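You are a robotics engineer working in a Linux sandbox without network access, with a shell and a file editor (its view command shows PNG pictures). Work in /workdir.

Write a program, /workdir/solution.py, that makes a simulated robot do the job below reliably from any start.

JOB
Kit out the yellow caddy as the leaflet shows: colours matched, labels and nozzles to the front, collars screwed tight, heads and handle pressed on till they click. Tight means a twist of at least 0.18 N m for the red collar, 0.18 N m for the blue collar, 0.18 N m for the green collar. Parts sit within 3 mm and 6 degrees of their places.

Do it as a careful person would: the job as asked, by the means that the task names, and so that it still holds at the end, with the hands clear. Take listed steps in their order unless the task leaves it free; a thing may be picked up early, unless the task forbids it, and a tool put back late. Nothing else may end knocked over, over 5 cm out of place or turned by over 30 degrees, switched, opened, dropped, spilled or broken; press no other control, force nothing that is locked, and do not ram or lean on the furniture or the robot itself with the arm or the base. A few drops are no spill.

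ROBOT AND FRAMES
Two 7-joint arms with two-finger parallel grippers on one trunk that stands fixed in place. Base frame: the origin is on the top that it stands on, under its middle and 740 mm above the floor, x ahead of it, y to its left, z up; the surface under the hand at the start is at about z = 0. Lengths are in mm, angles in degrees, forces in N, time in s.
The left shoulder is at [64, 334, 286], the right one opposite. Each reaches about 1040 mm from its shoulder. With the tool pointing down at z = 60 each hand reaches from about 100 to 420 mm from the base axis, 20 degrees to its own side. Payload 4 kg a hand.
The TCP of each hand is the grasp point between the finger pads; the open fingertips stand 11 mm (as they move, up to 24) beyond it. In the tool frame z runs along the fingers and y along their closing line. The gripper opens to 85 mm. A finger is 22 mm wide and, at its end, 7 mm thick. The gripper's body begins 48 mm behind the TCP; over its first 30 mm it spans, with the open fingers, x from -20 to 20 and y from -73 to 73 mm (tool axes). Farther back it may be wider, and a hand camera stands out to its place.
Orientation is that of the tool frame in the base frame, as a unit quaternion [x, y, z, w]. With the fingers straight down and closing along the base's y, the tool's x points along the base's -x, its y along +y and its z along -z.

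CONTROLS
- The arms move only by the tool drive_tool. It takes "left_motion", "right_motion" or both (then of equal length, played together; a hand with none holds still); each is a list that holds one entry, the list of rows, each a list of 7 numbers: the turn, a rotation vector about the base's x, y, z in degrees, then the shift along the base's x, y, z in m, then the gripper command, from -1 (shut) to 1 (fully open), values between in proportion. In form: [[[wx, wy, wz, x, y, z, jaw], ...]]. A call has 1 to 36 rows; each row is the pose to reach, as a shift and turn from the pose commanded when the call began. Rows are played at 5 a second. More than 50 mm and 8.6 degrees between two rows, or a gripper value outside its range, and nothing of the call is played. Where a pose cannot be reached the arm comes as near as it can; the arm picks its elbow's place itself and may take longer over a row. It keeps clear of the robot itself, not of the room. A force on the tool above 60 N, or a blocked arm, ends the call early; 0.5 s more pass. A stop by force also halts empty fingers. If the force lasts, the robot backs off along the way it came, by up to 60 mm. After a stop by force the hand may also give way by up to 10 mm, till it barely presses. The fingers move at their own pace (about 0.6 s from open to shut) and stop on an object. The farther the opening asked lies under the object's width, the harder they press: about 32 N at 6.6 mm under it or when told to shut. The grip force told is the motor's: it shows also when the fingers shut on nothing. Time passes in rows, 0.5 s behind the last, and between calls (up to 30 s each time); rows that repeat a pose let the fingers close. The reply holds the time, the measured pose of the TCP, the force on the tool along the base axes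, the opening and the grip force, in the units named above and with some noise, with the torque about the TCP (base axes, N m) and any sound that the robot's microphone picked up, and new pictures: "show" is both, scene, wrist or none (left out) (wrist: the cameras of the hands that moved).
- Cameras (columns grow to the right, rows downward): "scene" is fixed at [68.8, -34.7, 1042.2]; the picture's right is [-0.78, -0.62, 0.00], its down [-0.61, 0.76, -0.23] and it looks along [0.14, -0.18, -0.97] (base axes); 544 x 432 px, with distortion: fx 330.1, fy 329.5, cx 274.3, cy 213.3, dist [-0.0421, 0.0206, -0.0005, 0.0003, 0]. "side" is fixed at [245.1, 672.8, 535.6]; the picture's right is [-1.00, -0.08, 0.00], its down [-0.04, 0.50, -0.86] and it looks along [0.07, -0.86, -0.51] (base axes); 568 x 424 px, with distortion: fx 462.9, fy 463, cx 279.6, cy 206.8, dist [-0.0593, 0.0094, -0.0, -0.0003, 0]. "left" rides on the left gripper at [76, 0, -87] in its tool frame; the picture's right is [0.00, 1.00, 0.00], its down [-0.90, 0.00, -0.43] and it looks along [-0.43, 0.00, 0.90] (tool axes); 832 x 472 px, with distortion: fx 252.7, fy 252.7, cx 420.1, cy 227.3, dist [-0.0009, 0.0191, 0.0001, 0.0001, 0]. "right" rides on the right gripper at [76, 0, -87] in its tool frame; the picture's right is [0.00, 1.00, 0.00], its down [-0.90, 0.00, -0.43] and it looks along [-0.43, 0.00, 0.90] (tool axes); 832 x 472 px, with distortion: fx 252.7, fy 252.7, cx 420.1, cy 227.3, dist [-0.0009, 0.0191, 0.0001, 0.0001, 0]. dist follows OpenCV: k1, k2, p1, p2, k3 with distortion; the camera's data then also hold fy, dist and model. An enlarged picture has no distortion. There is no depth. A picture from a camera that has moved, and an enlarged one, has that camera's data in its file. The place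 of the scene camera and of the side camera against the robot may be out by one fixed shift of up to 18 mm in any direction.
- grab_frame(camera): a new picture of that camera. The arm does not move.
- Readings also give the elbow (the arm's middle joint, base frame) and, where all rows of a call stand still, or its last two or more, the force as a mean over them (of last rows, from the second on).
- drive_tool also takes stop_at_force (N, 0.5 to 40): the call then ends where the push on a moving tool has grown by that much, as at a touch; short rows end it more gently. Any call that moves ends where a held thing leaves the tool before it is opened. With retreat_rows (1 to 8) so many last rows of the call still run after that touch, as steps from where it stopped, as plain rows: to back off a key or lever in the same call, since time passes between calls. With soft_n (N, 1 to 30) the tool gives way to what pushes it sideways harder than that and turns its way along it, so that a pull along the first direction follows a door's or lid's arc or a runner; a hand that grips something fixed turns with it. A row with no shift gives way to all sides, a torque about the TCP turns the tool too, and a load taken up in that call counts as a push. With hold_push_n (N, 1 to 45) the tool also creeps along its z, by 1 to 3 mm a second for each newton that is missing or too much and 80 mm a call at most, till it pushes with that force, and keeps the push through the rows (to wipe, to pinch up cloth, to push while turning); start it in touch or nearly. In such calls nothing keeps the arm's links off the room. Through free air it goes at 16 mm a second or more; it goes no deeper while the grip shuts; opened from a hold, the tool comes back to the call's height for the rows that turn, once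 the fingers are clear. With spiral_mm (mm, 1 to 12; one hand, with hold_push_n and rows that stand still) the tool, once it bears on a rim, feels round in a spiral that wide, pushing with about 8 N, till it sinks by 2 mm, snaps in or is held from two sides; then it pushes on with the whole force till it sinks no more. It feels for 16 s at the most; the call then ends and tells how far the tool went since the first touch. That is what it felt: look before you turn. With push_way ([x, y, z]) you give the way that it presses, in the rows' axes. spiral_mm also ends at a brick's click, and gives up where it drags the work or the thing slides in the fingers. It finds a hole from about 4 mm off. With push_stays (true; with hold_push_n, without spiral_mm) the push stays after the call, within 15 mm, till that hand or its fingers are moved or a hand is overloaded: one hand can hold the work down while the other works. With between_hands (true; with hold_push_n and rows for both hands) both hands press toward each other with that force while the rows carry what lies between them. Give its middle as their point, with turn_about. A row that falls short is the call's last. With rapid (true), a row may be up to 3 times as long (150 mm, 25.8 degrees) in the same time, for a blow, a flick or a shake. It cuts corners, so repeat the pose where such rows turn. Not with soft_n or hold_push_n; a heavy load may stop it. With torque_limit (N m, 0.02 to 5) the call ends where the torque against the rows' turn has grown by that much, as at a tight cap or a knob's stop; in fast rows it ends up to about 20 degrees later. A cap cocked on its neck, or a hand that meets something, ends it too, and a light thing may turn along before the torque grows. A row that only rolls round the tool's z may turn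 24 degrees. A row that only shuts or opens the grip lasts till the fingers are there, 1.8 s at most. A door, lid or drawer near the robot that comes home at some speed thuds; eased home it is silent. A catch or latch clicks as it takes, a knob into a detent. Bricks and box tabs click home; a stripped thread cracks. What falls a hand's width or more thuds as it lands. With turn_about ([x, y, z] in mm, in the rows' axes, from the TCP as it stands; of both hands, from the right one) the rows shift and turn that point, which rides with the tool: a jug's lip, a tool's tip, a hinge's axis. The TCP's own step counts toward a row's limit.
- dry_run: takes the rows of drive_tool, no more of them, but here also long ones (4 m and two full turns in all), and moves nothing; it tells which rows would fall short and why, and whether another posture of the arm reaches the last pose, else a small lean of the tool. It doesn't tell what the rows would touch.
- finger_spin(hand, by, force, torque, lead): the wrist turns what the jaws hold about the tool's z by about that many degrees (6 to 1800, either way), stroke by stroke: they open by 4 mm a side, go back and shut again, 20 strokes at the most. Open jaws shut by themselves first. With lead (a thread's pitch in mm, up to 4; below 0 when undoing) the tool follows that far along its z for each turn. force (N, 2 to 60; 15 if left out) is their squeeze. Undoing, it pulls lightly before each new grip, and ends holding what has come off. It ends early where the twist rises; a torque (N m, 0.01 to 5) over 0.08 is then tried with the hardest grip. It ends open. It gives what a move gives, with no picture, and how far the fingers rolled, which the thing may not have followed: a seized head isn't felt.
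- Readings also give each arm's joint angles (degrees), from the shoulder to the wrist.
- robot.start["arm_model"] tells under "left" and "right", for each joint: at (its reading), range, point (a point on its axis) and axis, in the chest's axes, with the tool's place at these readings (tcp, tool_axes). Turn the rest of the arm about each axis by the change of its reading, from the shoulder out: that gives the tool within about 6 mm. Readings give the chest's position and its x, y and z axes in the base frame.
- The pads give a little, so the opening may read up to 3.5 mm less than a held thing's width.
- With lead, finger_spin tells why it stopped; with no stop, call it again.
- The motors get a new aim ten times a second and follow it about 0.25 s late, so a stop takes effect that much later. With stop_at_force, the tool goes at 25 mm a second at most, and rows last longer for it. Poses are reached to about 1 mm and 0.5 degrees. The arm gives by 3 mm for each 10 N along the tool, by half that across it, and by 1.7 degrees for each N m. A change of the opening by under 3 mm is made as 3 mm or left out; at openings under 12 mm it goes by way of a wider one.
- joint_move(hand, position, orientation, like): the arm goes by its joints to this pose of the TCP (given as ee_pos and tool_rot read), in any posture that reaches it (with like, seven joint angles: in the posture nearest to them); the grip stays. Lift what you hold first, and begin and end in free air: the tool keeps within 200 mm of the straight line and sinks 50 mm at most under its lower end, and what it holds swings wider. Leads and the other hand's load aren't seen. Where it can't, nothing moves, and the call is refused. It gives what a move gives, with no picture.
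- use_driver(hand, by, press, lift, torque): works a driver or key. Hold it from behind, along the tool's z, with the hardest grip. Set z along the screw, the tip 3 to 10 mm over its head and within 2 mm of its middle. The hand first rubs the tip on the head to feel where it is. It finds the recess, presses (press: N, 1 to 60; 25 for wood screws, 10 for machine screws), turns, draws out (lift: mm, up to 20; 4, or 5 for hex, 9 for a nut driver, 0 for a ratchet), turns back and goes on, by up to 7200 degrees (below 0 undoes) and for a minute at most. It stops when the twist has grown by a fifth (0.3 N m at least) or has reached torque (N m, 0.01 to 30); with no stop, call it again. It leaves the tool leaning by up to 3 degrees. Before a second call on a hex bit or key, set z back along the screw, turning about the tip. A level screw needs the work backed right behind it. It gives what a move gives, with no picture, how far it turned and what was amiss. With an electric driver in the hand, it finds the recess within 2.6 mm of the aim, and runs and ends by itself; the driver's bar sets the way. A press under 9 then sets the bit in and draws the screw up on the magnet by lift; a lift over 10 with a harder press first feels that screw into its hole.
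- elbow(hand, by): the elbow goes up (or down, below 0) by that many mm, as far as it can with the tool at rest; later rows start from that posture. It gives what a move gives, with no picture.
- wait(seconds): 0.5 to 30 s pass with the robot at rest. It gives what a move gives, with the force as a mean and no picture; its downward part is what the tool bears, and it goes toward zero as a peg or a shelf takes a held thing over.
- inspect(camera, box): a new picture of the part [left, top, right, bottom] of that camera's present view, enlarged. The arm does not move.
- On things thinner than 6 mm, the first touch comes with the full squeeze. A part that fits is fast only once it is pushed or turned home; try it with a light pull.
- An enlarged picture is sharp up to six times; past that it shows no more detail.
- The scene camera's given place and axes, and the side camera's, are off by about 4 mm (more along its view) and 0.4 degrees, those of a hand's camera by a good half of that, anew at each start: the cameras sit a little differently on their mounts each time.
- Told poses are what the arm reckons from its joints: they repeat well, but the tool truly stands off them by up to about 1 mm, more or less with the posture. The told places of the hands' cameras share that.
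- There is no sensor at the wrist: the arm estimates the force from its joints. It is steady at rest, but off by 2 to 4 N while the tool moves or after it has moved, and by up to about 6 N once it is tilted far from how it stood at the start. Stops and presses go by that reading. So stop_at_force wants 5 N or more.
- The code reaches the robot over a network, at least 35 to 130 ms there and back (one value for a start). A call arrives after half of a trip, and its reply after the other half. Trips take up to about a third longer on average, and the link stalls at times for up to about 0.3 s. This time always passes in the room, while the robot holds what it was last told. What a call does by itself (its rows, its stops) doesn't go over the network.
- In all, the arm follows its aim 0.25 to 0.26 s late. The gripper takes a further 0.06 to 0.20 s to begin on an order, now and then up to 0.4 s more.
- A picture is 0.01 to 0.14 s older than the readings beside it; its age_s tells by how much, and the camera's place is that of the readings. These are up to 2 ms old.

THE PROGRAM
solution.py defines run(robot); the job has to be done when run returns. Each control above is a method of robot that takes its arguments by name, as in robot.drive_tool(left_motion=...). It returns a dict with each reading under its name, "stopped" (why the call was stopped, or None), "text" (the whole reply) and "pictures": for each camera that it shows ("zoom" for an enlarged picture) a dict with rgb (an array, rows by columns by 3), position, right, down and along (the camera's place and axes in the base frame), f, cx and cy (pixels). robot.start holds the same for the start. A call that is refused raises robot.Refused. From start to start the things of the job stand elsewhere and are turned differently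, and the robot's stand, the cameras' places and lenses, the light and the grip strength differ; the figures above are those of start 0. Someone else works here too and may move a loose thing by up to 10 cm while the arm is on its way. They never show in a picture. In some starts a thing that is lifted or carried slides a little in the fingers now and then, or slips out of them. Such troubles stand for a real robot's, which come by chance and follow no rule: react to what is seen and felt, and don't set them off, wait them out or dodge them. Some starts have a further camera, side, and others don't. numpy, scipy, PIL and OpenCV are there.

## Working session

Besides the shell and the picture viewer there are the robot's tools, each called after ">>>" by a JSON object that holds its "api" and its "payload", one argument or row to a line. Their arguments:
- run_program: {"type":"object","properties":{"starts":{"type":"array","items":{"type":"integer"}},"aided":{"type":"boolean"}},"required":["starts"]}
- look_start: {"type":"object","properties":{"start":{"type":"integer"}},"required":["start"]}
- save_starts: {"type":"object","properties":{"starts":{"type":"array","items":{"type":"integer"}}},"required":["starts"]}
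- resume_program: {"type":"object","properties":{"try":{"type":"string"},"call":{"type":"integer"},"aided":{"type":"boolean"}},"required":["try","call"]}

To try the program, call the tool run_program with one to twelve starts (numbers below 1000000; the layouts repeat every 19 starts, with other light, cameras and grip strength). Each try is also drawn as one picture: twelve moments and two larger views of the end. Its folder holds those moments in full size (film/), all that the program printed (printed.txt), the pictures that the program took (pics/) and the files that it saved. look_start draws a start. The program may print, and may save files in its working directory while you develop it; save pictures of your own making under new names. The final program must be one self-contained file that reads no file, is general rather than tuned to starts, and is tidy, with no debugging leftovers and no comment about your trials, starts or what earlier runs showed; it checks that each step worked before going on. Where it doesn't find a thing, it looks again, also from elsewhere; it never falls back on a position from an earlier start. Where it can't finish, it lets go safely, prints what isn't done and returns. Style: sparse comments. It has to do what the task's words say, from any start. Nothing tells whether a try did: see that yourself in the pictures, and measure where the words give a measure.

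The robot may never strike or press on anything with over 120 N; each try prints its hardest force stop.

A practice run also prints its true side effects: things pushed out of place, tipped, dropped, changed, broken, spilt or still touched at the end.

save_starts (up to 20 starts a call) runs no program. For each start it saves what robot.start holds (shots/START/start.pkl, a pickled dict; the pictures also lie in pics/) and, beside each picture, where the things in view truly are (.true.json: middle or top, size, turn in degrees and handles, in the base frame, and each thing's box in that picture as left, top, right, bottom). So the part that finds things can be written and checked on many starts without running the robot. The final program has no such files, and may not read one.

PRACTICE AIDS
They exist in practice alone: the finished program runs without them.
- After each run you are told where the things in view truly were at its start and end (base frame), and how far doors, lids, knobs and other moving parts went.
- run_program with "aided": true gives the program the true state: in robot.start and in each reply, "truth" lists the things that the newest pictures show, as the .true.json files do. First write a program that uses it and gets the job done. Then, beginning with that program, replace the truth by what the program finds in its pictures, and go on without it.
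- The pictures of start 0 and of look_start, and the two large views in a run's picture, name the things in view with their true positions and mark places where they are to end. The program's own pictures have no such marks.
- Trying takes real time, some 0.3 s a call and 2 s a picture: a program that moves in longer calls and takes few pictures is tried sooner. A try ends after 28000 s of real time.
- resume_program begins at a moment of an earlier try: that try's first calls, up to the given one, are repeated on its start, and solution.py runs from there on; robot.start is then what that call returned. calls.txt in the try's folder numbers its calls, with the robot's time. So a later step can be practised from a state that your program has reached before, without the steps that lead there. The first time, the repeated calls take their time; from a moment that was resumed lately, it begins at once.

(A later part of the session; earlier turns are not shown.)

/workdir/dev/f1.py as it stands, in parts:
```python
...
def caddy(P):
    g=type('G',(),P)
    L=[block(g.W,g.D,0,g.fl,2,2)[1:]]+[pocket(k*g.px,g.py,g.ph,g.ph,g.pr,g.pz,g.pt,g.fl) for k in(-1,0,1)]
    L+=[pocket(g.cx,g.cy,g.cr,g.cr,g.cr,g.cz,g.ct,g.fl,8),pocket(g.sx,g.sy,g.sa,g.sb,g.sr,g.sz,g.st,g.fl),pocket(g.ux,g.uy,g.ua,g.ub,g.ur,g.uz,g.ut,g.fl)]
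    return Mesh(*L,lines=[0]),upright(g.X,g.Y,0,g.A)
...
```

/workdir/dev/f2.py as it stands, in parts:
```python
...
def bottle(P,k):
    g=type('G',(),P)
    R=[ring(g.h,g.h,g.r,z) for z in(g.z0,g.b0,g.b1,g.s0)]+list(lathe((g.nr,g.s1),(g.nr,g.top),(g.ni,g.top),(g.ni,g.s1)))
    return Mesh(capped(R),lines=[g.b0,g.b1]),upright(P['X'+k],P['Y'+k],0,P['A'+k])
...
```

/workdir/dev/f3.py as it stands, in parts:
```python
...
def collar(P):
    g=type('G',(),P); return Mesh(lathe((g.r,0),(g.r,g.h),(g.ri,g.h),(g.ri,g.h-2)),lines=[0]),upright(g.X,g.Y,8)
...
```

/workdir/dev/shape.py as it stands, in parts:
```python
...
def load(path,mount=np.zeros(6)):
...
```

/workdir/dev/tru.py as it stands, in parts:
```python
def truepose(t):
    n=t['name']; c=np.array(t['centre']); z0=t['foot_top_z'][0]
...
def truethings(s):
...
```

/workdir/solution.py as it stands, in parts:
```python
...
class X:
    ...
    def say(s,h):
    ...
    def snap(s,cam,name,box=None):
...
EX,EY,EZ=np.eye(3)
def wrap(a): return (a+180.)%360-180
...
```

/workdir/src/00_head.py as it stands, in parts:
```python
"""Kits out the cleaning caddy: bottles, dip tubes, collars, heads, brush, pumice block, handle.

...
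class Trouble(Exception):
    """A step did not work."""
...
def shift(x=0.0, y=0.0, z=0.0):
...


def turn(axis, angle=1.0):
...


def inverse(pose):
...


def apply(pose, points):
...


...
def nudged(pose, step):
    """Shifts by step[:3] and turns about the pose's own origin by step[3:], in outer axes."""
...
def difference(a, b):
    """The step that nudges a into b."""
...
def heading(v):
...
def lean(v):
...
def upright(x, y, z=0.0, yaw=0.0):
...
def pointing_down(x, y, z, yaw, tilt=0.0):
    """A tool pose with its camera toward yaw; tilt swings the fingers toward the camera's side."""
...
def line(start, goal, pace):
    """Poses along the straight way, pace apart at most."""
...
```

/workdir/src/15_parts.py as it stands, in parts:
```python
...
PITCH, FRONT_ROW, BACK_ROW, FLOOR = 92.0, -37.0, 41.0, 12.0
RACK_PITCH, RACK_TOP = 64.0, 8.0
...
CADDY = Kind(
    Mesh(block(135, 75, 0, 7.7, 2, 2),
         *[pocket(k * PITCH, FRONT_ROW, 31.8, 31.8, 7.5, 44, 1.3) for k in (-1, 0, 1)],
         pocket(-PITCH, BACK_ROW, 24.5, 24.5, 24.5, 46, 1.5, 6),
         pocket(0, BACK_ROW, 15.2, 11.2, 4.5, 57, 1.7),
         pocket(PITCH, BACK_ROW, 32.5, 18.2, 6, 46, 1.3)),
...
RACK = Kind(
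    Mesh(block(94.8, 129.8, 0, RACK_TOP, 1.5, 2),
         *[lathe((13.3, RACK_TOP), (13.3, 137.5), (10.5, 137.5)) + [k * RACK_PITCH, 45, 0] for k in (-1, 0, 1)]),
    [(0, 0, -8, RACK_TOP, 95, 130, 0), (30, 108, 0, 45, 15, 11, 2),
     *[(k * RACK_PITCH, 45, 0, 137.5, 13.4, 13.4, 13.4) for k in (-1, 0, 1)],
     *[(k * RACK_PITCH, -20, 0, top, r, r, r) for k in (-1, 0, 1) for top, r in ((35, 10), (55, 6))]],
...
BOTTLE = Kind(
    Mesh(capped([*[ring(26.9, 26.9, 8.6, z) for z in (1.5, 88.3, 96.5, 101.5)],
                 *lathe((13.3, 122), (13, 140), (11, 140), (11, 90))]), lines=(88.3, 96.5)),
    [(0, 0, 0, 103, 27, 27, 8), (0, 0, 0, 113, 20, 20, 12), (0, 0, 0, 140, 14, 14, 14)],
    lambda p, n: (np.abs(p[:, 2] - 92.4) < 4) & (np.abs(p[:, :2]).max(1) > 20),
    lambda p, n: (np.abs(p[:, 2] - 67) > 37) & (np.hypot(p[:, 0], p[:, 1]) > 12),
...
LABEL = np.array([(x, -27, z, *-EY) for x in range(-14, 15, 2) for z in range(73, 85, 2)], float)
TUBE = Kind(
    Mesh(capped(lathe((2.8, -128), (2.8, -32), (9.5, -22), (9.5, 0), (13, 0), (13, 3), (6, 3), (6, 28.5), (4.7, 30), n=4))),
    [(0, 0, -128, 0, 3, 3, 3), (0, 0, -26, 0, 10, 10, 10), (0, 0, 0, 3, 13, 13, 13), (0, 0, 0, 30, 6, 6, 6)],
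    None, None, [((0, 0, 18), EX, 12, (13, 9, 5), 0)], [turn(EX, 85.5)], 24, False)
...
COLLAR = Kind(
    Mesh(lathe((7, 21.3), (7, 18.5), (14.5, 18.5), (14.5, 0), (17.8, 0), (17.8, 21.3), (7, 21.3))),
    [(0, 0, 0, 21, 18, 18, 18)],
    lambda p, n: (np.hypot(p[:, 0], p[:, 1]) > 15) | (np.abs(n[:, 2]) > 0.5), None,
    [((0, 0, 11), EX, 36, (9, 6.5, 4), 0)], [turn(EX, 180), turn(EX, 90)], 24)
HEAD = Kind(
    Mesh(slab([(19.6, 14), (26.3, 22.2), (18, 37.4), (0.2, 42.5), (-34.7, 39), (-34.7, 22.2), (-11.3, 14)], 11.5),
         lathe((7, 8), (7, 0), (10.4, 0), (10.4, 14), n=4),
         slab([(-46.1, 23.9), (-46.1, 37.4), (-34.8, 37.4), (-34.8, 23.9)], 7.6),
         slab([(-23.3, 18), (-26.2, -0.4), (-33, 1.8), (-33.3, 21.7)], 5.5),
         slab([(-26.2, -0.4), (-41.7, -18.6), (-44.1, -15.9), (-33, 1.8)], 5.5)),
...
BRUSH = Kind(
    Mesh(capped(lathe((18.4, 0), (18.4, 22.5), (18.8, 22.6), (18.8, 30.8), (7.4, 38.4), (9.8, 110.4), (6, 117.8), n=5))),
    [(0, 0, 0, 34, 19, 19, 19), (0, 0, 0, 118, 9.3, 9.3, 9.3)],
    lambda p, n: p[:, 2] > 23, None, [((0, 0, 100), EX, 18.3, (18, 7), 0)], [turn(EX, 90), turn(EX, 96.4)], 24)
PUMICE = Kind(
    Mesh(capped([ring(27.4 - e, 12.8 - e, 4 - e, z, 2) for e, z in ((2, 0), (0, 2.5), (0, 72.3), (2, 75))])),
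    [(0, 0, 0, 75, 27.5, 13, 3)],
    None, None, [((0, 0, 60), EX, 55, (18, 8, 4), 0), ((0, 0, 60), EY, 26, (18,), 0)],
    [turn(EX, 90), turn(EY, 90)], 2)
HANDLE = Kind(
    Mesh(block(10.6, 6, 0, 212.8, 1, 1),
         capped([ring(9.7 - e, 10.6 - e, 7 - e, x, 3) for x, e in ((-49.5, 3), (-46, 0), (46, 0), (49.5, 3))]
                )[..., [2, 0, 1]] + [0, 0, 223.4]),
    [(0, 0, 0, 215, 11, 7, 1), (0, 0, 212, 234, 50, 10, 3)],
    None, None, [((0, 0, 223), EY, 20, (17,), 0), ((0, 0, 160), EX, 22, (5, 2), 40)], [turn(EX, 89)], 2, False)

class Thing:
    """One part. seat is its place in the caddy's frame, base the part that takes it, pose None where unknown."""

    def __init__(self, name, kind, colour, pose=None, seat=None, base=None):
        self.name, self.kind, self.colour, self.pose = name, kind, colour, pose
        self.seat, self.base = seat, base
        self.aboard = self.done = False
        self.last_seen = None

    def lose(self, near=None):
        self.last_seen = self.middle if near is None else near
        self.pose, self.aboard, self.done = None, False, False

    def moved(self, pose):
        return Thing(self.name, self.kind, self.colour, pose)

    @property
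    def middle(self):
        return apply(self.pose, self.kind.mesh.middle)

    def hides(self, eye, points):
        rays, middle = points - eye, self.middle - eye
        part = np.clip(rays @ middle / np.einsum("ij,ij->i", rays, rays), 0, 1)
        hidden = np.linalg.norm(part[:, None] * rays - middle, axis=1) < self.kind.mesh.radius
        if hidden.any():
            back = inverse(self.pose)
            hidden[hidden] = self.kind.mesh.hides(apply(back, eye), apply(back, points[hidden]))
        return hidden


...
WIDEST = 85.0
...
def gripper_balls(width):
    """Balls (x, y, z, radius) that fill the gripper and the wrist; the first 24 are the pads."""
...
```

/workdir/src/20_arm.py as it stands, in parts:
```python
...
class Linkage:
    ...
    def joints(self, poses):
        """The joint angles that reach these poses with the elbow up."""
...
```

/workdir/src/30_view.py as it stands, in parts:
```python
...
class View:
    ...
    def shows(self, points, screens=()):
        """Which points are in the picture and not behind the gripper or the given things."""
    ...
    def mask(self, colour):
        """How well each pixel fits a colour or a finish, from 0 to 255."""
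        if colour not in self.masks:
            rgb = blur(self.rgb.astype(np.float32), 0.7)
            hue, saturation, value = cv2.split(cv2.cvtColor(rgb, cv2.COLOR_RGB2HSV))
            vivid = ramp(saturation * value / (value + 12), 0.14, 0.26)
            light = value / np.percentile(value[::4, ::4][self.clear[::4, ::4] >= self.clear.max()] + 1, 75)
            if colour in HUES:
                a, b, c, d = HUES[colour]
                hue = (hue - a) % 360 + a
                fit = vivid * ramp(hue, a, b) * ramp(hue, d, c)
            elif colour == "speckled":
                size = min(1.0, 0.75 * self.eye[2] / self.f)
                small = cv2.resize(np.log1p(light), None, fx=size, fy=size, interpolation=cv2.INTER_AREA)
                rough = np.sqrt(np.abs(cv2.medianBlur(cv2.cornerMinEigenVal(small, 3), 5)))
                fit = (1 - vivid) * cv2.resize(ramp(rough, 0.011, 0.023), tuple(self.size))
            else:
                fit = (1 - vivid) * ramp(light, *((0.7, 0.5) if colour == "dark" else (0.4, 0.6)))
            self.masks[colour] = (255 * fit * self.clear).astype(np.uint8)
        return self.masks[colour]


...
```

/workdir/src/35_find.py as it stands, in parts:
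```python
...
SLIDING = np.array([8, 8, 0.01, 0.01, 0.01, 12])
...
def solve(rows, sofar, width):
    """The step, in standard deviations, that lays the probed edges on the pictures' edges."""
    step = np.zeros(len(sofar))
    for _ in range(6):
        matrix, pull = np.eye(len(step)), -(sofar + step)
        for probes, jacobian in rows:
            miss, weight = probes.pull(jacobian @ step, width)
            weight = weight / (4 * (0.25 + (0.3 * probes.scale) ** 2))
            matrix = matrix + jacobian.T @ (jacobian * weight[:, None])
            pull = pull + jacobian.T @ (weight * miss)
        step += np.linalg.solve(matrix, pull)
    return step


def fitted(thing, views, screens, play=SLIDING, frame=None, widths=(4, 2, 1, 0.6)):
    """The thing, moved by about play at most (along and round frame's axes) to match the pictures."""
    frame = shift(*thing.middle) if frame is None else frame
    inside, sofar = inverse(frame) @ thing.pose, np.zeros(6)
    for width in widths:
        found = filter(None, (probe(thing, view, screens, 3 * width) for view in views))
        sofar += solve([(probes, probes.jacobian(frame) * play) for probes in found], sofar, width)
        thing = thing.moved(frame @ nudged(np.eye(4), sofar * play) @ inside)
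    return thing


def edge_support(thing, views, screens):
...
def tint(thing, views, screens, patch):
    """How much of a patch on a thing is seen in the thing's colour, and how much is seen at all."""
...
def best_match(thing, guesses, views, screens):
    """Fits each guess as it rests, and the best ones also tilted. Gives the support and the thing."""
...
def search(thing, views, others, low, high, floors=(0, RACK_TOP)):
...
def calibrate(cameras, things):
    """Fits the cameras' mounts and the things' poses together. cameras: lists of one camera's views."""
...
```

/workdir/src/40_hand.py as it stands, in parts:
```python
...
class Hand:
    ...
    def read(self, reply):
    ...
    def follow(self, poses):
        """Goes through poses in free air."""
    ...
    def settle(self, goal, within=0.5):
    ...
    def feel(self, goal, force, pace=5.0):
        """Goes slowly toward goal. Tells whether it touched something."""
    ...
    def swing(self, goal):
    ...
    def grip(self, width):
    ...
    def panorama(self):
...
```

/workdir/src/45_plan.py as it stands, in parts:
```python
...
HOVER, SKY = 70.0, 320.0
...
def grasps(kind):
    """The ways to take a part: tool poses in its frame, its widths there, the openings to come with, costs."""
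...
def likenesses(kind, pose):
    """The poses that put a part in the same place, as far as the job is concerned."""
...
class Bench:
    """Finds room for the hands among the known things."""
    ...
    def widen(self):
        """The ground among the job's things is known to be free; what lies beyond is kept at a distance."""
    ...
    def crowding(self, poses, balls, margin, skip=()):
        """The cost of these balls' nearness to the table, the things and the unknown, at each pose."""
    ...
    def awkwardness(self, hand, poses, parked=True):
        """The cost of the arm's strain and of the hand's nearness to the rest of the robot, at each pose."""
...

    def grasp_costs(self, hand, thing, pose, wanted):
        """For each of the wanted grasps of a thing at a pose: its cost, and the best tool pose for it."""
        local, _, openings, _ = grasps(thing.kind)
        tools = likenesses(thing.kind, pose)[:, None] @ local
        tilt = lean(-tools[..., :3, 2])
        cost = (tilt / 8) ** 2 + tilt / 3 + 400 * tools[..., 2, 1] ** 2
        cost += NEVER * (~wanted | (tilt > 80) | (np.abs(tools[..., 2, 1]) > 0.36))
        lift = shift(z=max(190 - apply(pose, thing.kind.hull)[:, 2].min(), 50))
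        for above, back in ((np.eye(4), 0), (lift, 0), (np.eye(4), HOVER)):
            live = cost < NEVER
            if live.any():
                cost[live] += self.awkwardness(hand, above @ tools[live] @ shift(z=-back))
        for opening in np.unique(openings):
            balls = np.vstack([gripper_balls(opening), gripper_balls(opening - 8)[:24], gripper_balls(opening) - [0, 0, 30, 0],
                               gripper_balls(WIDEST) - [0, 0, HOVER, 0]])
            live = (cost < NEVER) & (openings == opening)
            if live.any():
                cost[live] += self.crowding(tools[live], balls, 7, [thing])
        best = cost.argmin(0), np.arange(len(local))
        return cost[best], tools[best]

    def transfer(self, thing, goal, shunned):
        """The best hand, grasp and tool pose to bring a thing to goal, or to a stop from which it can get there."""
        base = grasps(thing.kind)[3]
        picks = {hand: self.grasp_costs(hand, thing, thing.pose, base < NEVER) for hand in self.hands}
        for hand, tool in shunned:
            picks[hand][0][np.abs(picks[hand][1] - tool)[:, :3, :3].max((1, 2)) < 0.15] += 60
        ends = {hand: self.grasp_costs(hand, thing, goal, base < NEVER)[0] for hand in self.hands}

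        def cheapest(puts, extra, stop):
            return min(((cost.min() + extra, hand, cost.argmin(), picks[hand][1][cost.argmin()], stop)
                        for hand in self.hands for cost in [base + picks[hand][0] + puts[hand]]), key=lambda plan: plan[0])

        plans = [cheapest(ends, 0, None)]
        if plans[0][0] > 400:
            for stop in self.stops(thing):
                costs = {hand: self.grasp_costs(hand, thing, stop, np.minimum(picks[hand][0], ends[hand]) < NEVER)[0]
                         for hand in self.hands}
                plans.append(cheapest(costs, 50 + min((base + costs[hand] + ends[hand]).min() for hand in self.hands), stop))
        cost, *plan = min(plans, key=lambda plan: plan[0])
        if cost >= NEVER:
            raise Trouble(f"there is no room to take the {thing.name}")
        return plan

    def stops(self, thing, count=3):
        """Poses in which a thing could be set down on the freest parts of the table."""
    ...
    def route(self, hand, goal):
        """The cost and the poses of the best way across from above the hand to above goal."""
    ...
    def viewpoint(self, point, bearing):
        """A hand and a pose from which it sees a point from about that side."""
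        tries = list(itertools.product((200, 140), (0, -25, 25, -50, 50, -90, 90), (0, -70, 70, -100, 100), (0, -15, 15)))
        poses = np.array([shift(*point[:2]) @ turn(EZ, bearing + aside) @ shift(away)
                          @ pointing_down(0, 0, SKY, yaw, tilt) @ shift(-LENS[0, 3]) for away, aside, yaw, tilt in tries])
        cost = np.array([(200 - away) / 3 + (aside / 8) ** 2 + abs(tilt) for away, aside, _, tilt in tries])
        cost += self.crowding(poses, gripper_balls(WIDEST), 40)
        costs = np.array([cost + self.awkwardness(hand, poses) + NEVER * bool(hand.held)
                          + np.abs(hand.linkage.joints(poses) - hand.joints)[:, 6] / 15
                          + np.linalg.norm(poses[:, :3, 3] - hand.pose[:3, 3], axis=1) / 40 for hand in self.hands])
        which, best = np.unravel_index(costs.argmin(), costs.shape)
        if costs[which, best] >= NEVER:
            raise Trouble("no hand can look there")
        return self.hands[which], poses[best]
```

```bash
cd /workdir && python3 - <<'E'
s=open('src/45_plan.py').read()
a=s.index('    def grasp_costs'); b=s.index('    def transfer')
s=s[:a]+'''    def tool_costs(self, hand, thing, pose, local, openings, wanted=True):
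        """The costs and the tool poses of some grasps of a thing, for each likeness of its pose."""
        tools = likenesses(thing.kind, pose)[:, None] @ local
        tilt = lean(-tools[..., :3, 2])
        cost = (tilt / 8) ** 2 + tilt / 3 + 400 * tools[..., 2, 1] ** 2
        cost += NEVER * ((tilt > 80) | (np.abs(tools[..., 2, 1]) > 0.36) | np.logical_not(wanted))
        lift = shift(z=max(190 - apply(pose, thing.kind.hull)[:, 2].min(), 50))
        for above, back in ((np.eye(4), 0), (lift, 0), (np.eye(4), HOVER)):
            live = cost < NEVER
            if live.any():
                poses = above @ tools[live] @ shift(z=-back)
                cost[live] += self.awkwardness(hand, poses) + np.abs(hand.linkage.joints(poses) - hand.joints)[:, 6] / 90
        for opening in np.unique(openings):
            balls = np.vstack([gripper_balls(opening), gripper_balls(opening - 8)[:24], gripper_balls(opening) - [0, 0, 30, 0],
                               gripper_balls(WIDEST) - [0, 0, HOVER, 0]])
            live = (cost < NEVER) & (openings == opening)
            if live.any():
                cost[live] += self.crowding(tools[live], balls, 7, [thing])
        return cost, tools

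    def grasp_costs(self, hand, thing, pose, wanted=True):
        local, _, openings, _ = grasps(thing.kind)
        cost, tools = self.tool_costs(hand, thing, pose, local, openings, wanted)
        best = cost.argmin(0), np.arange(len(local))
        return cost[best], tools[best]

    def landing(self, hand, goal):
        """The cost of putting what the hand holds at goal, and the turn about goal's z that suits best."""
        cost, tools = self.tool_costs(hand, hand.held, goal, inverse(hand.hold)[None], np.array([min(hand.width + 8, WIDEST)]))
        return cost.min(), inverse(goal) @ tools[cost.argmin(), 0] @ hand.hold

'''+s[b:]
s=s.replace(", base < NEVER)",")")
open('src/45_plan.py','w').write(s)
s=open('src/35_find.py').read()
s=s.replace('''        thing = thing.moved(frame @ nudged(np.eye(4), sofar * play) @ inside)
''','''        thing = thing.moved(frame @ nudged(np.eye(4), sofar * play) @ inside)
    if thing.kind.round:
        thing.pose = thing.pose @ turn(EZ, -(sofar * play)[3:] @ inside[:3, 2])
''')
open('src/35_find.py','w').write(s)
E
cat > src/50_look.py <<'E'


# ---------------------------------------------------------------- moving about and looking

SURE = 0.33
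BENCH_LOW, BENCH_HIGH = np.array([-50, -750]), np.array([700, 750])


def raised(pose, height):
    return shift(z=max(height - pose[2, 3], 0)) @ pose


class Lookout:
    """Moves the hands about and keeps track of where the things are."""

    def __init__(self, robot):
        self.robot = robot
        self.hands = self.left, self.right = Hand(robot, "left"), Hand(robot, "right")
        self.caddy, self.rack = Thing("caddy", CADDY, "yellow"), Thing("parts tray", RACK, "dark")
        self.parts = []
        for name, kind, z in (("bottle", BOTTLE, 0), ("dip tube", TUBE, 140), ("collar", COLLAR, 124), ("head", HEAD, 145.5)):
            self.parts += [Thing(f"{colour} {name}", kind, "white" if kind is TUBE else colour,
                                 seat=shift(k * PITCH, FRONT_ROW, FLOOR + z), base=base)
                           for k, colour, base in zip((-1, 0, 1), COLOURS, self.parts[-3:] or [self.caddy] * 3)]
        for name, kind, colour, k in (("brush", BRUSH, "orange", -1), ("pumice block", PUMICE, "speckled", 1),
                                      ("handle", HANDLE, "dark", 0)):
            self.parts.append(Thing(name, kind, colour, seat=shift(k * PITCH, BACK_ROW, FLOOR), base=self.caddy))
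        self.bench = Bench(self.hands, [self.caddy, self.rack, *self.parts])
        self.labelled = set()

    def of(self, *kinds):
        return [thing for kind in kinds for thing in self.bench.things if thing.kind is kind]

    def goal(self, thing):
        return self.caddy.pose @ thing.seat

    def cross(self, hand, goal):
        """Up, across and down to goal; by the joints where the arm needs a new posture."""
        cost, poses = self.bench.route(hand, goal)
        twisted = abs(hand.joints[2]) > 25 and gap(hand.pose, goal)[0] > 150
        if not hand.held and (cost >= NEVER or twisted):
            hand.follow(line(hand.pose, raised(hand.pose, SKY), 35))
            hand.swing(raised(goal, SKY))
            if goal[2, 3] < SKY:
                hand.follow(line(hand.pose, goal, 20))
        elif cost >= NEVER:
            raise Trouble(f"there is no way to carry the {hand.held.name}")
        else:
            length, angle = np.sum([gap(a, b) for a, b in zip(poses, poses[1:])], axis=0)
            marks = np.linspace(0, len(poses) - 1.001, int(max(length / 35, angle / 7.5)) + 2)
            across = [nudged(poses[int(m)], m % 1 * difference(poses[int(m)], poses[int(m) + 1])) for m in marks]
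            hand.follow([*line(hand.pose, poses[0], 25), *across, poses[-1], *line(poses[-1], goal, 20)])

    def travel(self, hand, goal):
        other = self.hands[hand is self.left]
        if max(gap(other.pose, other.home)) > 15:
            self.cross(other, other.home)
        if max(gap(hand.pose, goal)) > 12:
            self.cross(hand, goal)
        else:
            hand.settle(goal, 1.5)

    def survey(self):
        """Looks over the bench with both hands, finds the things and works out how the cameras sit."""
        views = {hand: hand.panorama() for hand in self.hands}
        for hand, pose in ((self.left, pointing_down(400, 40, 420, 180)), (self.right, pointing_down(340, -280, 400, 90)),
                           (self.right, self.right.home), (self.left, pointing_down(220, 100, 400, -140, -10)),
                           (self.left, pointing_down(400, 0, 420, 0, -12)), (self.left, self.left.home)):
            hand.follow(line(hand.pose, raised(hand.pose, 350), 35))
            hand.swing(pose)
            views[hand] += hand.panorama()
        both = views[self.left] + views[self.right]
        for kinds in ((), (CADDY,), (HEAD, RACK, COLLAR, BOTTLE, BRUSH, PUMICE, TUBE, HANDLE)):
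            for thing in self.of(*kinds):
                self.spot(thing, both)
            level = [thing for thing in self.bench.others() if lean(thing.pose[:3, 2]) < 0.1]
            self.left.mount, self.right.mount = calibrate(list(views.values()), level)
        self.spread()
        for thing in self.of(CADDY, RACK):
            self.find(thing)

    def spread(self):
        self.bench.widen()
        side = np.clip(self.bench.ground[:, 1].max() + 20, self.left.linkage.shoulder[1], 540)
        self.left.home = pointing_down(340, side, 420, 0, -10)

    def spot(self, thing, views, near=None):
        """Searches pictures for a thing. Tells whether it was found."""
        others = self.bench.others(thing, *(part for part in self.parts if part.aboard and thing is self.caddy))
        guesses = []
        if thing is self.rack:
            guesses = [upright(*head.pose[:2, 3], 0, heading(head.pose[:, 0])) @ shift(k * RACK_PITCH, 20)
                       for head in others if head.kind is HEAD for k in (-1, 0, 1)]
        elif self.rack.pose is not None:
            guesses = [self.rack.pose @ shift(*place, RACK_TOP) @ thing.kind.rests[0] for place in HOLDERS.get(thing.kind, ())]
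            guesses = [pose for pose in guesses if all(gap(pose, other.pose)[0] > 15 for other in others)]
        score, match = best_match(thing, guesses, views, others)
        if score < 1.3 * SURE:
            low, high = (BENCH_LOW, BENCH_HIGH) if near is None else (near[:2] - 300, near[:2] + 300)
            score, match = max((score, match), search(thing, views, others, low, high), key=lambda pair: pair[0])
        if score < SURE:
            return False
        self.note(thing, match.pose)
        self.read_label(thing, views)
        return True

    def note(self, thing, pose):
        if thing.pose is None or max(gap(thing.pose, pose)) > 15:
            self.labelled.discard(thing)
        if thing is self.caddy and thing.pose is not None:
            for part in self.parts:
                if part.aboard:
                    part.pose = pose @ inverse(thing.pose) @ part.pose
        thing.pose = pose

    def confirm(self, thing, views, play=SLIDING):
        """Tells whether a thing is about where it was, and notes just where."""
        others = self.bench.others(thing)
        match = fitted(thing, views, others, play, widths=(3, 1.5, 0.8, 0.5))
        if support(match, views, others) < SURE:
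            return False
        self.note(thing, match.pose)
        return True

    def look(self, point, bearing, radius=None):
        hand, pose = self.bench.viewpoint(point, bearing)
        self.travel(hand, pose)
        if not hand.held:
            hand.grip(WIDEST)
        return [hand.snap(point, radius)] if radius else hand.panorama()

    def find(self, thing, again=False):
        """Looks for a thing round where it was last seen, then all over the bench."""
        if thing.pose is not None and not again:
            return
        near = thing.last_seen if thing.pose is None else thing.middle
        places = [np.array([x, y, 0]) for y in (0, -300, 300) for x in (170, 380)]
        for place in places if near is None else [near, *sorted(places, key=lambda p: np.linalg.norm(p - near))]:
            views = []
            for bearing in (60, -60, 180):
                try:
                    views += self.look(place, bearing)
                except Trouble:
                    continue
                if len(views) > 3 and self.spot(thing, views, place):
                    return self.spread()
        raise Trouble(f"the {thing.name} is nowhere to be seen")

    def read_label(self, bottle, views):
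        """Turns a bottle's pose so that its label is on -y. Gives the bearing of the side seen least."""
        if bottle.kind is not BOTTLE:
            return None
        sides = [bottle.moved(bottle.pose @ turn(EZ, yaw)) for yaw in (0, 90, 180, 270)]
        coloured, seen = np.transpose([tint(side, views, self.bench.others(bottle), LABEL) for side in sides])
        share = coloured / (seen + 0.1)
        if share.max() > max(0.3, 2.5 * np.sort(share)[-2]):
            bottle.pose = sides[share.argmax()].pose
            self.labelled.add(bottle)
        return heading(-sides[(seen - 3 * coloured).argmin()].pose[:, 1])

    def find_label(self, bottle):
        views = []
        for _ in range(6):
            bearing = self.read_label(bottle, views)
            if bearing is None or bottle in self.labelled:
                return
            views += self.look(bottle.middle, bearing + 30 * (len(views) < 2), 110)
            if not self.confirm(bottle, views[-1:]):
                bottle.lose()
                raise Trouble(f"the {bottle.name} is no longer where it was")
        raise Trouble(f"the label of the {bottle.name} is not to be seen")

    def glance(self, hand, point):
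        """Checks on the loose things round a point. Tells whether one has been moved."""
        views, moved = [hand.snap(point, 200)], False
        for thing in self.bench.others(self.rack, hand.held):
            others = self.bench.others(thing)
            if thing.aboard or views[0].shows(apply(thing.pose, thing.kind.hull), others).mean() < 0.5:
                continue
            if support(fitted(thing, views[:1], others, SLIDING / 4, widths=(2, 1)), views[:1], others) < 0.75 * SURE:
                views[1:] = views[1:] or hand.panorama()
                before = thing.moved(thing.pose), thing in self.labelled
                if self.spot(thing, views, thing.middle) and np.linalg.norm(thing.middle - before[0].middle) > 8:
                    moved = True
                else:
                    self.note(thing, before[0].pose)
                    self.labelled |= {thing} if before[1] else set()
        return moved
E
cat > src/55_job.py <<'E'


# ---------------------------------------------------------------- the job

# Heights above its seat at which a part meets what takes it, and at which it rests before it is made fast.
ENTRY = {BOTTLE: (32, 0), TUBE: (128, 0), COLLAR: (46, 8), HEAD: (25, 16), BRUSH: (34, 0), PUMICE: (34, 0), HANDLE: (45, 10)}
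TWIST = 0.3
IN_HAND = np.array([4, 0.5, 4, 0.3, 6, 0.3])


class Job(Lookout):

    def height(self, thing):
        return thing.pose[2, 3] - self.goal(thing)[2, 3]

    def take(self, thing):
        """Grasps a thing. Gives the hand, and where to set the thing down if it needs another grasp."""
        shunned = []
        for _ in range(6):
            self.find(thing)
            self.find_label(thing)
            hand, number, tool, stop = self.bench.transfer(thing, self.goal(thing), shunned)
            _, width, opening, _ = (column[number] for column in grasps(thing.kind))
            planned, hover = thing.pose, tool @ shift(z=-HOVER)
            if gap(hand.pose, hover)[0] > 80:
                self.travel(hand, raised(hover, 280))
                hand.grip(WIDEST)
                if self.glance(hand, thing.middle):
                    continue
            self.travel(hand, hover)
            hand.grip(WIDEST)
            if not self.confirm(thing, [hand.snap(apply(tool, 25 * EZ), 50 + min(thing.kind.mesh.radius, 80) / 2)]):
                thing.lose()
                continue
            if max(gap(planned, thing.pose)) > 5:
                continue
            tool = thing.pose @ inverse(planned) @ tool
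            hand.grip(opening)
            hand.settle(tool @ shift(z=-HOVER), 1.5)
            if not hand.feel(tool, 12) and gap(hand.pose, tool)[0] < 4:
                hand.settle(tool, 0.8)
                hand.grip(0)
                if abs(hand.width - width) < 2.5 + width / 20:
                    hand.held, hand.hold = thing, self.centred(hand, thing, tool)
                    return hand, stop
                hand.grip(opening)
            shunned.append((hand, tool))
            self.back_off(hand)
        raise Trouble(f"the {thing.name} could not be taken")

    @staticmethod
    def centred(hand, thing, tool):
        """Where a thing lies in the tool's frame once the jaws have squared it up."""
        hold = inverse(tool) @ thing.pose
        return nudged(np.eye(4), difference(np.eye(4), inverse(hand.pose) @ tool) * [1, 0, 1, 0, 1, 0]) @ hold

    def back_off(self, hand):
        hand.follow(line(hand.pose, hand.pose @ shift(z=-HOVER), 12))

    def let_go(self, hand):
        thing, hand.held = hand.held, None
        hand.grip(hand.width + 12)
        self.back_off(hand)
        return thing

    def check_hold(self, hand, view):
        """Sees how the thing lies in the fingers now."""
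        thing = hand.held

        def tried(slide, tilt):
            guess = thing.moved(view.tool @ shift(z=slide) @ turn(EY, tilt) @ hand.hold)
            match = fitted(guess, [view], [], IN_HAND, view.tool @ shift(z=10), (2.5, 1.5, 0.8, 0.4))
            return support(match, [view], []) * (0.9 if slide or tilt else 1), match

        score, match = max((tried(*slip) for slip in itertools.product((0, 6, 14), (0, -10, 10, -22, 22))), key=lambda pair: pair[0])
        if score > 0.6 * SURE:
            hand.hold = inverse(view.tool) @ match.pose
            thing.pose = match.pose

    def line_up(self, hand, place, height):
        """Brings the held thing over its place in the caddy, or over another place. Gives the tool's pose there."""
        thing = hand.held
        for _ in range(4):
            goal = self.goal(thing) if place is None else place
            cost, spin = self.bench.landing(hand, goal)
            if cost >= NEVER + 300:
                raise Trouble(f"the {thing.name} lies badly in the fingers")
            self.travel(hand, shift(z=height) @ goal @ spin @ inverse(hand.hold))
            views = [hand.snap(apply(hand.pose, 35 * EZ), 55)]
            self.check_hold(hand, views[0])
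            if place is None:
                views.append(hand.snap(goal[:3, 3] * [1, 1, 0], 130))
                if not self.confirm(self.caddy, views):
                    self.find(self.caddy, again=True)
                    continue
                goal = self.goal(thing)
                if thing.base is not self.caddy and self.confirm(thing.base, views, SLIDING / 10):
                    goal[:2, 3] = thing.base.pose[:2, 3]
            tool = goal @ spin @ inverse(hand.hold)
            if max(gap(hand.pose, shift(z=height) @ tool)) < 5:
                return tool
        raise Trouble(f"the {thing.name} could not be lined up")

    def lower(self, hand, place=None):
        """Lowers the held thing till it rests in its place in the caddy, or at another place."""
        thing = hand.held
        mouth, loose = ENTRY[thing.kind] if place is None else (ENTRY[thing.kind][0] * (place[2, 2] > 0.9), 0)
        for attempt in range(3):
            tool = self.line_up(hand, place, mouth + 28)
            hand.settle(shift(z=mouth + 7) @ tool)
            hand.feel(shift(z=loose - 4) @ tool, 7)
            if hand.pose[2, 3] > tool[2, 3] + loose + 3 and attempt:
                hand.play([hand.pose] * 2, hold_push_n=8, spiral_mm=4, push_way=[0, 0, -1])
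                hand.feel(shift(z=tool[2, 3] + loose - 4 - hand.pose[2, 3]) @ hand.pose, 7)
            if hand.pose[2, 3] < tool[2, 3] + loose + (3 if place is None else 10):
                thing.aboard = place is None
                return
            hand.follow(line(hand.pose, raised(hand.pose, tool[2, 3] + mouth + 28), 10))
        raise Trouble(f"the {thing.name} does not go in")

    def screw(self, hand):
        collar, hand.held = hand.held, None
        for _ in range(2):
            reply = hand.read(self.robot.finger_spin(hand=hand.side, by=1200, force=20, torque=TWIST, lead=4))
            if reply["stopped"]:
                break
        hand.jaw, collar.pose = hand.width, self.goal(collar)
        self.back_off(hand)
        return "torque asked" in (reply["stopped"] or "")

    def press(self, hand):
        for force in (25, 45):
            reply = hand.play([hand.pose] * 8, hold_push_n=force, push_way=[0, 0, -1])
            clicked = "snap" in reply["text"] or "click" in reply["text"]
            if clicked:
                break
        hand.play(line(hand.pose, shift(z=0.3 * max(hand.force[2] - 3, 0)) @ hand.pose, 3))
        self.let_go(hand)
        return clicked

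    def inspect(self, thing, views):
        """Measures how a part sits in the caddy. Tells whether that is good enough."""
        self.confirm(self.caddy, views)
        others, goal = self.bench.others(thing), self.goal(thing)
        play = np.array([0.3, 0.3, 4, 0.3, 0.3, 6])
        matches = [fitted(thing.moved(shift(z=z) @ goal), views, others, play, goal, (2.5, 1.5, 0.8, 0.5))
                   for z in {0, 5, ENTRY[thing.kind][1]}]
        scores = [support(match, views, others) for match in matches]
        if max(scores) < 0.8 * SURE:
            thing.lose()
            return False
        thing.pose, thing.aboard = matches[np.argmax(scores)].pose, True
        distance, angle = gap(thing.pose, goal)
        return distance < 3 and angle < 5

    def install(self, thing):
        hand, stop = self.take(thing)
        self.origin = thing.pose
        if thing.aboard and thing.kind in (COLLAR, HEAD, HANDLE):
            goal = shift(z=self.height(thing)) @ self.goal(thing)
            hand.settle(min(likenesses(thing.kind, goal), key=lambda pose: gap(pose, thing.pose)[1]) @ inverse(hand.hold), 1.5)
        else:
            thing.aboard = False
            hand.follow(line(hand.pose, shift(z=ENTRY[thing.kind][0] + 20) @ hand.pose, 12))
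            self.lower(hand, stop)
        if not thing.aboard or (thing.kind is COLLAR and lean(-hand.pose[:3, 2]) > 2.5):
            self.let_go(hand)
            return
        fast = self.screw(hand) if thing.kind is COLLAR else self.press(hand) if thing.kind in (HEAD, HANDLE) else self.let_go(hand)
        hand.grip(WIDEST)
        views = [hand.snap(apply(hand.pose, (HOVER + 30) * EZ), radius) for radius in (60, 130)]
        thing.done = self.inspect(thing, views) and bool(fast)

    def recover(self):
        """Puts down what a hand still holds and gets the hands clear."""
        for hand in self.hands:
            try:
                if hand.held and not hand.held.aboard:
                    places = [self.origin, *self.bench.stops(hand.held)]
                    self.lower(hand, min(places, key=lambda place: self.bench.landing(hand, place)[0]))
                if hand.held:
                    self.let_go(hand)
                if hand.pose[2, 3] < SKY - 10:
                    hand.follow(line(hand.pose, raised(hand.pose, SKY), 15))
            except (Trouble, self.robot.Refused) as trouble:
                print(f"While getting clear: {trouble}")

    def work(self):
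        self.survey()
        for thing in self.parts:
            for _ in range(8):
                try:
                    self.install(thing)
                except (Trouble, self.robot.Refused) as trouble:
                    print(f"{thing.name}: {trouble}")
                    self.recover()
                if thing.done:
                    break
            else:
                return


def run(robot):
    job = Job(robot)
    job.work()
    for hand in job.hands:
        job.cross(hand, hand.home)
    left = [thing.name for thing in job.parts if not thing.done]
    print("Not done: " + ", ".join(left) if left else "The caddy is kitted out.")
E
python3 - <<'E'
s=open('/workdir/src/15_parts.py').read()
s=s.replace("\n\nclass Thing:","\nHOLDERS = {TUBE: [(k * RACK_PITCH, 45) for k in (-1, 0, 1)], HANDLE: [(30, 108)]}\n\n\nclass Thing:")
open('/workdir/src/15_parts.py','w').write(s)
s=open('/workdir/src/45_plan.py').read()
s=s.replace("NEVER * bool(hand.held)","NEVER * bool(self.hands[hand is self.hands[0]].held)")
open('/workdir/src/45_plan.py','w').write(s)
E
cat > dev/log.py <<'E'


# ---- development only
import pickle, time, traceback, builtins
np.set_printoptions(precision=1, suppress=True, linewidth=200)
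class Tap:
    def __init__(s, robot, save=True):
        s.r, s.start, s.Refused, s.truth, s.clock, s.n = robot, robot.start, robot.Refused, [], 0, 0
        s.f = open('replies.pkl', 'wb') if save else None
        s.put('start', {}, robot.start)
    def put(s, name, kw, r):
        if s.f:
            if isinstance(r, dict):
                r = {**r, 'pictures': {k: {**p, 'rgb': cv2.imencode('.png', np.ascontiguousarray(p['rgb']))[1]} for k, p in r['pictures'].items()}}
            pickle.dump((name, kw, r), s.f); s.f.flush()
    def __getattr__(s, name):
        def f(**kw):
            s.n += 1
            try: r = getattr(s.r, name)(**kw)
            except s.Refused as e:
                s.put(name, kw, str(e)); LOG('REFUSED', name, str(e)[:300]); raise
            s.put(name, kw, r); s.truth = r.get('truth') or s.truth; s.clock = r.get('clock', s.clock)
            opts = {k: v for k, v in kw.items() if k in ('stop_at_force', 'hold_push_n', 'spiral_mm', 'by', 'torque_limit')}
            if opts or r['stopped'] or 'heard' in r['text']:
                h = kw.get('hand') or ('left' if 'left_motion' in kw else 'right')
                extra = [l[:260].replace('the force on the tool changed by as much as was asked; the commanded pose now lies on the row\'s line, as far along as the tool got', 'FORCE')
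                         for l in r['text'].split('\n') if not l.startswith(("left_", "right_", "chest", "clock")) and "joints allow" not in l]
                LOG('.', name, opts, h, r.get(h + '_ee_pos'), 'F', r.get(h + '_force'), 'w', r.get(h + '_width'), extra)
            return r
        return f
LOGF = None; TAP = None; DEPTH = [0]
def LOG(*a):
    builtins.print('%4d %5.0f' % (TAP.n, TAP.clock), ' ' * DEPTH[0], *a, file=LOGF, flush=True)
def print(*a):
    LOG('!!', *a); builtins.print('%d:' % TAP.n, *(str(x)[:150] for x in a))
WORD = {CADDY: 'cleaning caddy', BOTTLE: 'sprayer bottle', TUBE: 'dip tube', COLLAR: ' collar', HEAD: 'trigger head', BRUSH: 'scrubbing', PUMICE: 'pumice', HANDLE: 'caddy handle'}
def ERR(t):
    if t.pose is None: return 'lost'
    c = t.middle
    T = [x for x in TAP.truth if WORD.get(t.kind, '?') in x['name'] and (t.colour not in COLOURS or x['name'].startswith(t.colour))]
    out = 'at %s yaw %.0f lean %.1f' % (c, heading(t.pose[:, 0]), lean(t.pose[:3, 2]))
    if not T: return out
    x = min(T, key=lambda x: np.linalg.norm(c - x['centre']))
    return out + ' ERR %s %.1f (tilt %s)' % (c - x['centre'], wrap(heading(t.pose[:, 0]) - x['yaw'], 360 / (1 if t.kind is BOTTLE else t.kind.turns)) * (not t.kind.round), x['tilt'])
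def POSE(p): return '(%.0f %.0f %.0f|%.0f %.0f)' % (*p[:3, 3], heading(p[:, 0]), lean(-p[:3, 2]))
LAST = [0]
_support = support
def support(*a):
    LAST.append(_support(*a)); return LAST[-1]
def trace(cls, name, say):
    old = getattr(cls, name)
    def new(self, *a, **k):
        n = len(LAST); t0 = time.process_time(); h = a[0].hold if name == 'check_hold' else None
        DEPTH[0] += 1
        try: r = old(self, *a, **k)
        finally: DEPTH[0] -= 1
        dt = time.process_time() - t0
        LOG(name, say(self, r, *a), *(['sup %.2f' % max(LAST[n:])] if LAST[n:] and name not in ('take', 'install', 'survey') else []),
            *([difference(np.eye(4), shift(z=-10) @ a[0].hold @ inverse(h) @ shift(z=10))] if h is not None else []), *(['cpu %.0f' % dt] if dt > 3 else []))
        return r
    setattr(cls, name, new)
for n in ('spot', 'confirm', 'inspect'): trace(Job, n, lambda s, r, t, *a: f'{t.name} {r} {ERR(t)}')
trace(Job, 'check_hold', lambda s, r, h, *a: f'{h.held.name} {ERR(h.held)}')
trace(Job, 'glance', lambda s, r, *a: r)
trace(Job, 'survey', lambda s, r: ' '.join(str(difference(np.eye(4), h.mount).round(2).tolist()) for h in s.hands) + str([t.name for t in s.labelled]))
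trace(Job, 'take', lambda s, r, t: f'{t.name} w {r[0].width} q {r[0].joints}')
trace(Job, 'install', lambda s, r, t: f'======== {t.name} done={t.done}')
trace(Bench, 'transfer', lambda s, r, t, *a: f'{t.name} {r[0].side} {POSE(r[2])} w {grasps(t.kind)[1][r[1]]}/{grasps(t.kind)[2][r[1]]} c {grasps(t.kind)[3][r[1]]:.0f}' + (' stop ' + POSE(r[3]) if r[3] is not None else ''))
trace(Bench, 'route', lambda s, r, h, g: f'{h.side} {POSE(g)} cost {r[0]:.0f} z {r[1][[0,-1],2,3] if r[1] is not None else 0} q3 {h.joints[2]:.0f}')
trace(Hand, 'swing', lambda s, r, g: f'{s.side} {POSE(g)}')
_run = run
def run(robot, save=True, out='log.txt'):
    global LOGF, TAP
    LOGF = open(out, 'w'); TAP = Tap(robot, save)
    try: _run(TAP)
    except Exception:
        LOG(traceback.format_exc()); raise
    LOG('end cpu', time.process_time())
E
cat > dev/replay.py <<'E'
# replay(run folder, upto, src=None): re-runs the program on logged replies; returns the Job when the log ends or `upto` is reached
import pickle,sys,os,cv2,numpy as np,gc
class Stop(BaseException): pass
def entries(d):
    f=open(d+'/replies.pkl','rb')
    while True:
        try: n,kw,r=pickle.load(f)
        except EOFError: return
        if isinstance(r,dict):
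            for p in r['pictures'].values(): p['rgb']=cv2.imdecode(p['rgb'],1)
        yield n,kw,r
class Fake:
    class Refused(Exception): pass
    def __init__(s,d,upto): s.it=entries(d); s.start=next(s.it)[2]; s.n=0; s.upto=upto
    def __getattr__(s,name):
        def f(**kw):
            s.n+=1
            e=next(s.it,None)
            if s.n>s.upto or e is None: raise Stop
            if e[0]!=name: print('DIVERGED at',s.n,name,e[0]); raise Stop
            if isinstance(e[2],str): raise s.Refused(e[2])
            return e[2]
        return f
def replay(d,upto=10**9,src=None,G=None):
    G=G if G is not None else {}
    p=src or d+'/solution.py'; exec(compile(open(p).read(),p,'exec'),G)
    keep={}; V={}; old=G['Job'].__init__; en=G['Hand'].enlarge; fake=Fake(d,upto)
    def init(s,*a): keep['job']=s; old(s,*a)
    def enl(s,*a):
        v=V[fake.n]=en(s,*a); V.pop(fake.n-1,None) if V.get(fake.n-1) is v else 0
        for k in list(V)[:-30]: del V[k]
        return v
    G['Job'].__init__=init; G['Hand'].enlarge=enl
    try: G['run'](fake,False,'/tmp/replay.txt')
    except Stop: pass
    return keep['job'],V,G
E
cat > build.sh <<'E'
#!/bin/sh
# build.sh [dev]
cd /workdir; cat src/*.py > solution.py
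[ -n "$1" ] && cat dev/log.py >> solution.py
[ -n "$2" ] && cat $2 >> solution.py
python3 -c "exec(open('solution.py').read())" && wc -l solution.py
E
chmod +x build.sh; ./build.sh dev
cat > dev/plantest.py <<'E'
exec(open('/workdir/dev/shape.py').read())
import sys,time
def POSE(p): return '(%.0f %.0f %.0f|%.0f %.0f)' % (*p[:3, 3], heading(p[:, 0]), lean(-p[:3, 2]))
class R: pass
for s in map(int,sys.argv[1:]):
    r=R(); r.start=pickle.load(open(f'/workdir/shots/{s}/start.pkl','rb')); job=Job(r); T=truethings(s)
    for t in job.bench.things:
        x=[x for x in T if x.kind is t.kind and x.colour==t.colour][0]; T.remove(x); t.pose=x.pose
        if getattr(x,'tilt',0)>20:
            V=[load(f[:-4]) for f in sorted(glob.glob(f'/workdir/runs/009_start{s}/*_[012].pkl') if s else glob.glob('/workdir/runs/005_start0/[TG]?.pkl'))]
            sc,m=search(t,V,[],x.middle[:2]-100,x.middle[:2]+100); t.pose=m.pose; print('  toppled',round(sc,2),m.middle,m.pose[:3,2])
    job.spread(); out=[]; t0=time.time()
    for t in job.parts:
        for h in job.hands: h.pose=h.home; h.joints=h.linkage.joints(h.pose[None])[0]; h.elbow=h.linkage.shoulder+[0,0,420]
        for k in range(2):
            try: h,n,tool,stop=job.bench.transfer(t,job.goal(t),[])
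            except Trouble as e: out.append('!!'+str(e)); break
            c0=job.bench.grasp_costs(h,t,t.pose)[0][n]
            h.held,h.hold,h.width=t,inverse(tool)@t.pose,grasps(t.kind)[1][n]; h.pose=shift(z=ENTRY[t.kind][0]+20)@tool; h.joints=h.linkage.joints(h.pose[None])[0]
            g=job.goal(t) if stop is None else stop
            c,spin=job.bench.landing(h,g); rc,P=job.bench.route(h,shift(z=ENTRY[t.kind][0]+28)@g@spin@inverse(h.hold)); h.held=None; t.pose=g
            if max(c0,c,rc)>60 or lean(-tool[:3,2])>20 or grasps(t.kind)[3][n]>30: out.append(f'{t.name}:{h.side[0]} t{lean(-tool[:3,2]):.0f} g{grasps(t.kind)[3][n]:.0f} {c0:.0f}/{rc:.0f}/{c:.0f}'+(' STOP' if stop is not None else ''))
            if stop is None: break
        t.pose=job.goal(t)
    print(s,'%.0fs'%(time.time()-t0),'; '.join(out),flush=True)
E
export OMP_NUM_THREADS=1 OPENBLAS_NUM_THREADS=1; python3 dev/plantest.py 0 1 2 3 4 5 6 7 8 9 >/tmp/o1 2>&1 & python3 dev/plantest.py 10 11 12 13 14 15 16 17 18; wait; cat /tmp/o1
```

```text
1532 solution.py
10 25s 
11 29s pumice block:l t30 g0 58/11/26
12 27s red bottle:l t30 g0 95/115/25; blue bottle:l t22 g3 38/9/17
13 25s pumice block:r t23 g0 33/13/21
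14 25s blue collar:l t15 g12 79/46/18
  toppled 0.44 [ 309.99 -271.39   19.5 ] [-0.2   0.98 -0.  ]
15 28s blue head:r t60 g24 117/24/44
  toppled 0.42 [ 244.79 -463.82   19.51] [-0.97  0.23  0.  ]
16 23s !!there is no room to take the red head
17 30s 
18 30s brush:l t23 g0 25/10/16
  toppled 0.51 [ 233.24 -397.55   19.5 ] [-0.89 -0.46  0.  ]
0 22s red collar:r t23 g49 57/8/24; green collar:r t38 g24 306/281/43; blue head:r t30 g49 53/9/38; !!there is no room to take the green head; brush:r t23 g0 34/15/19
1 28s pumice block:l t30 g0 78/53/27
2 24s blue collar:r t23 g12 41/9/23; green collar:l t0 g0 10/98/10
3 25s blue collar:r t38 g49 403/199/43; green head:l t30 g49 49/8/29
4 29s !!there is no room to take the pumice block
5 30s !!there is no room to take the pumice block; handle:r t0 g0 2/10038/2
6 25s 
7 25s pumice block:l t22 g0 258/449/19
8 28s 
9 29s 
```

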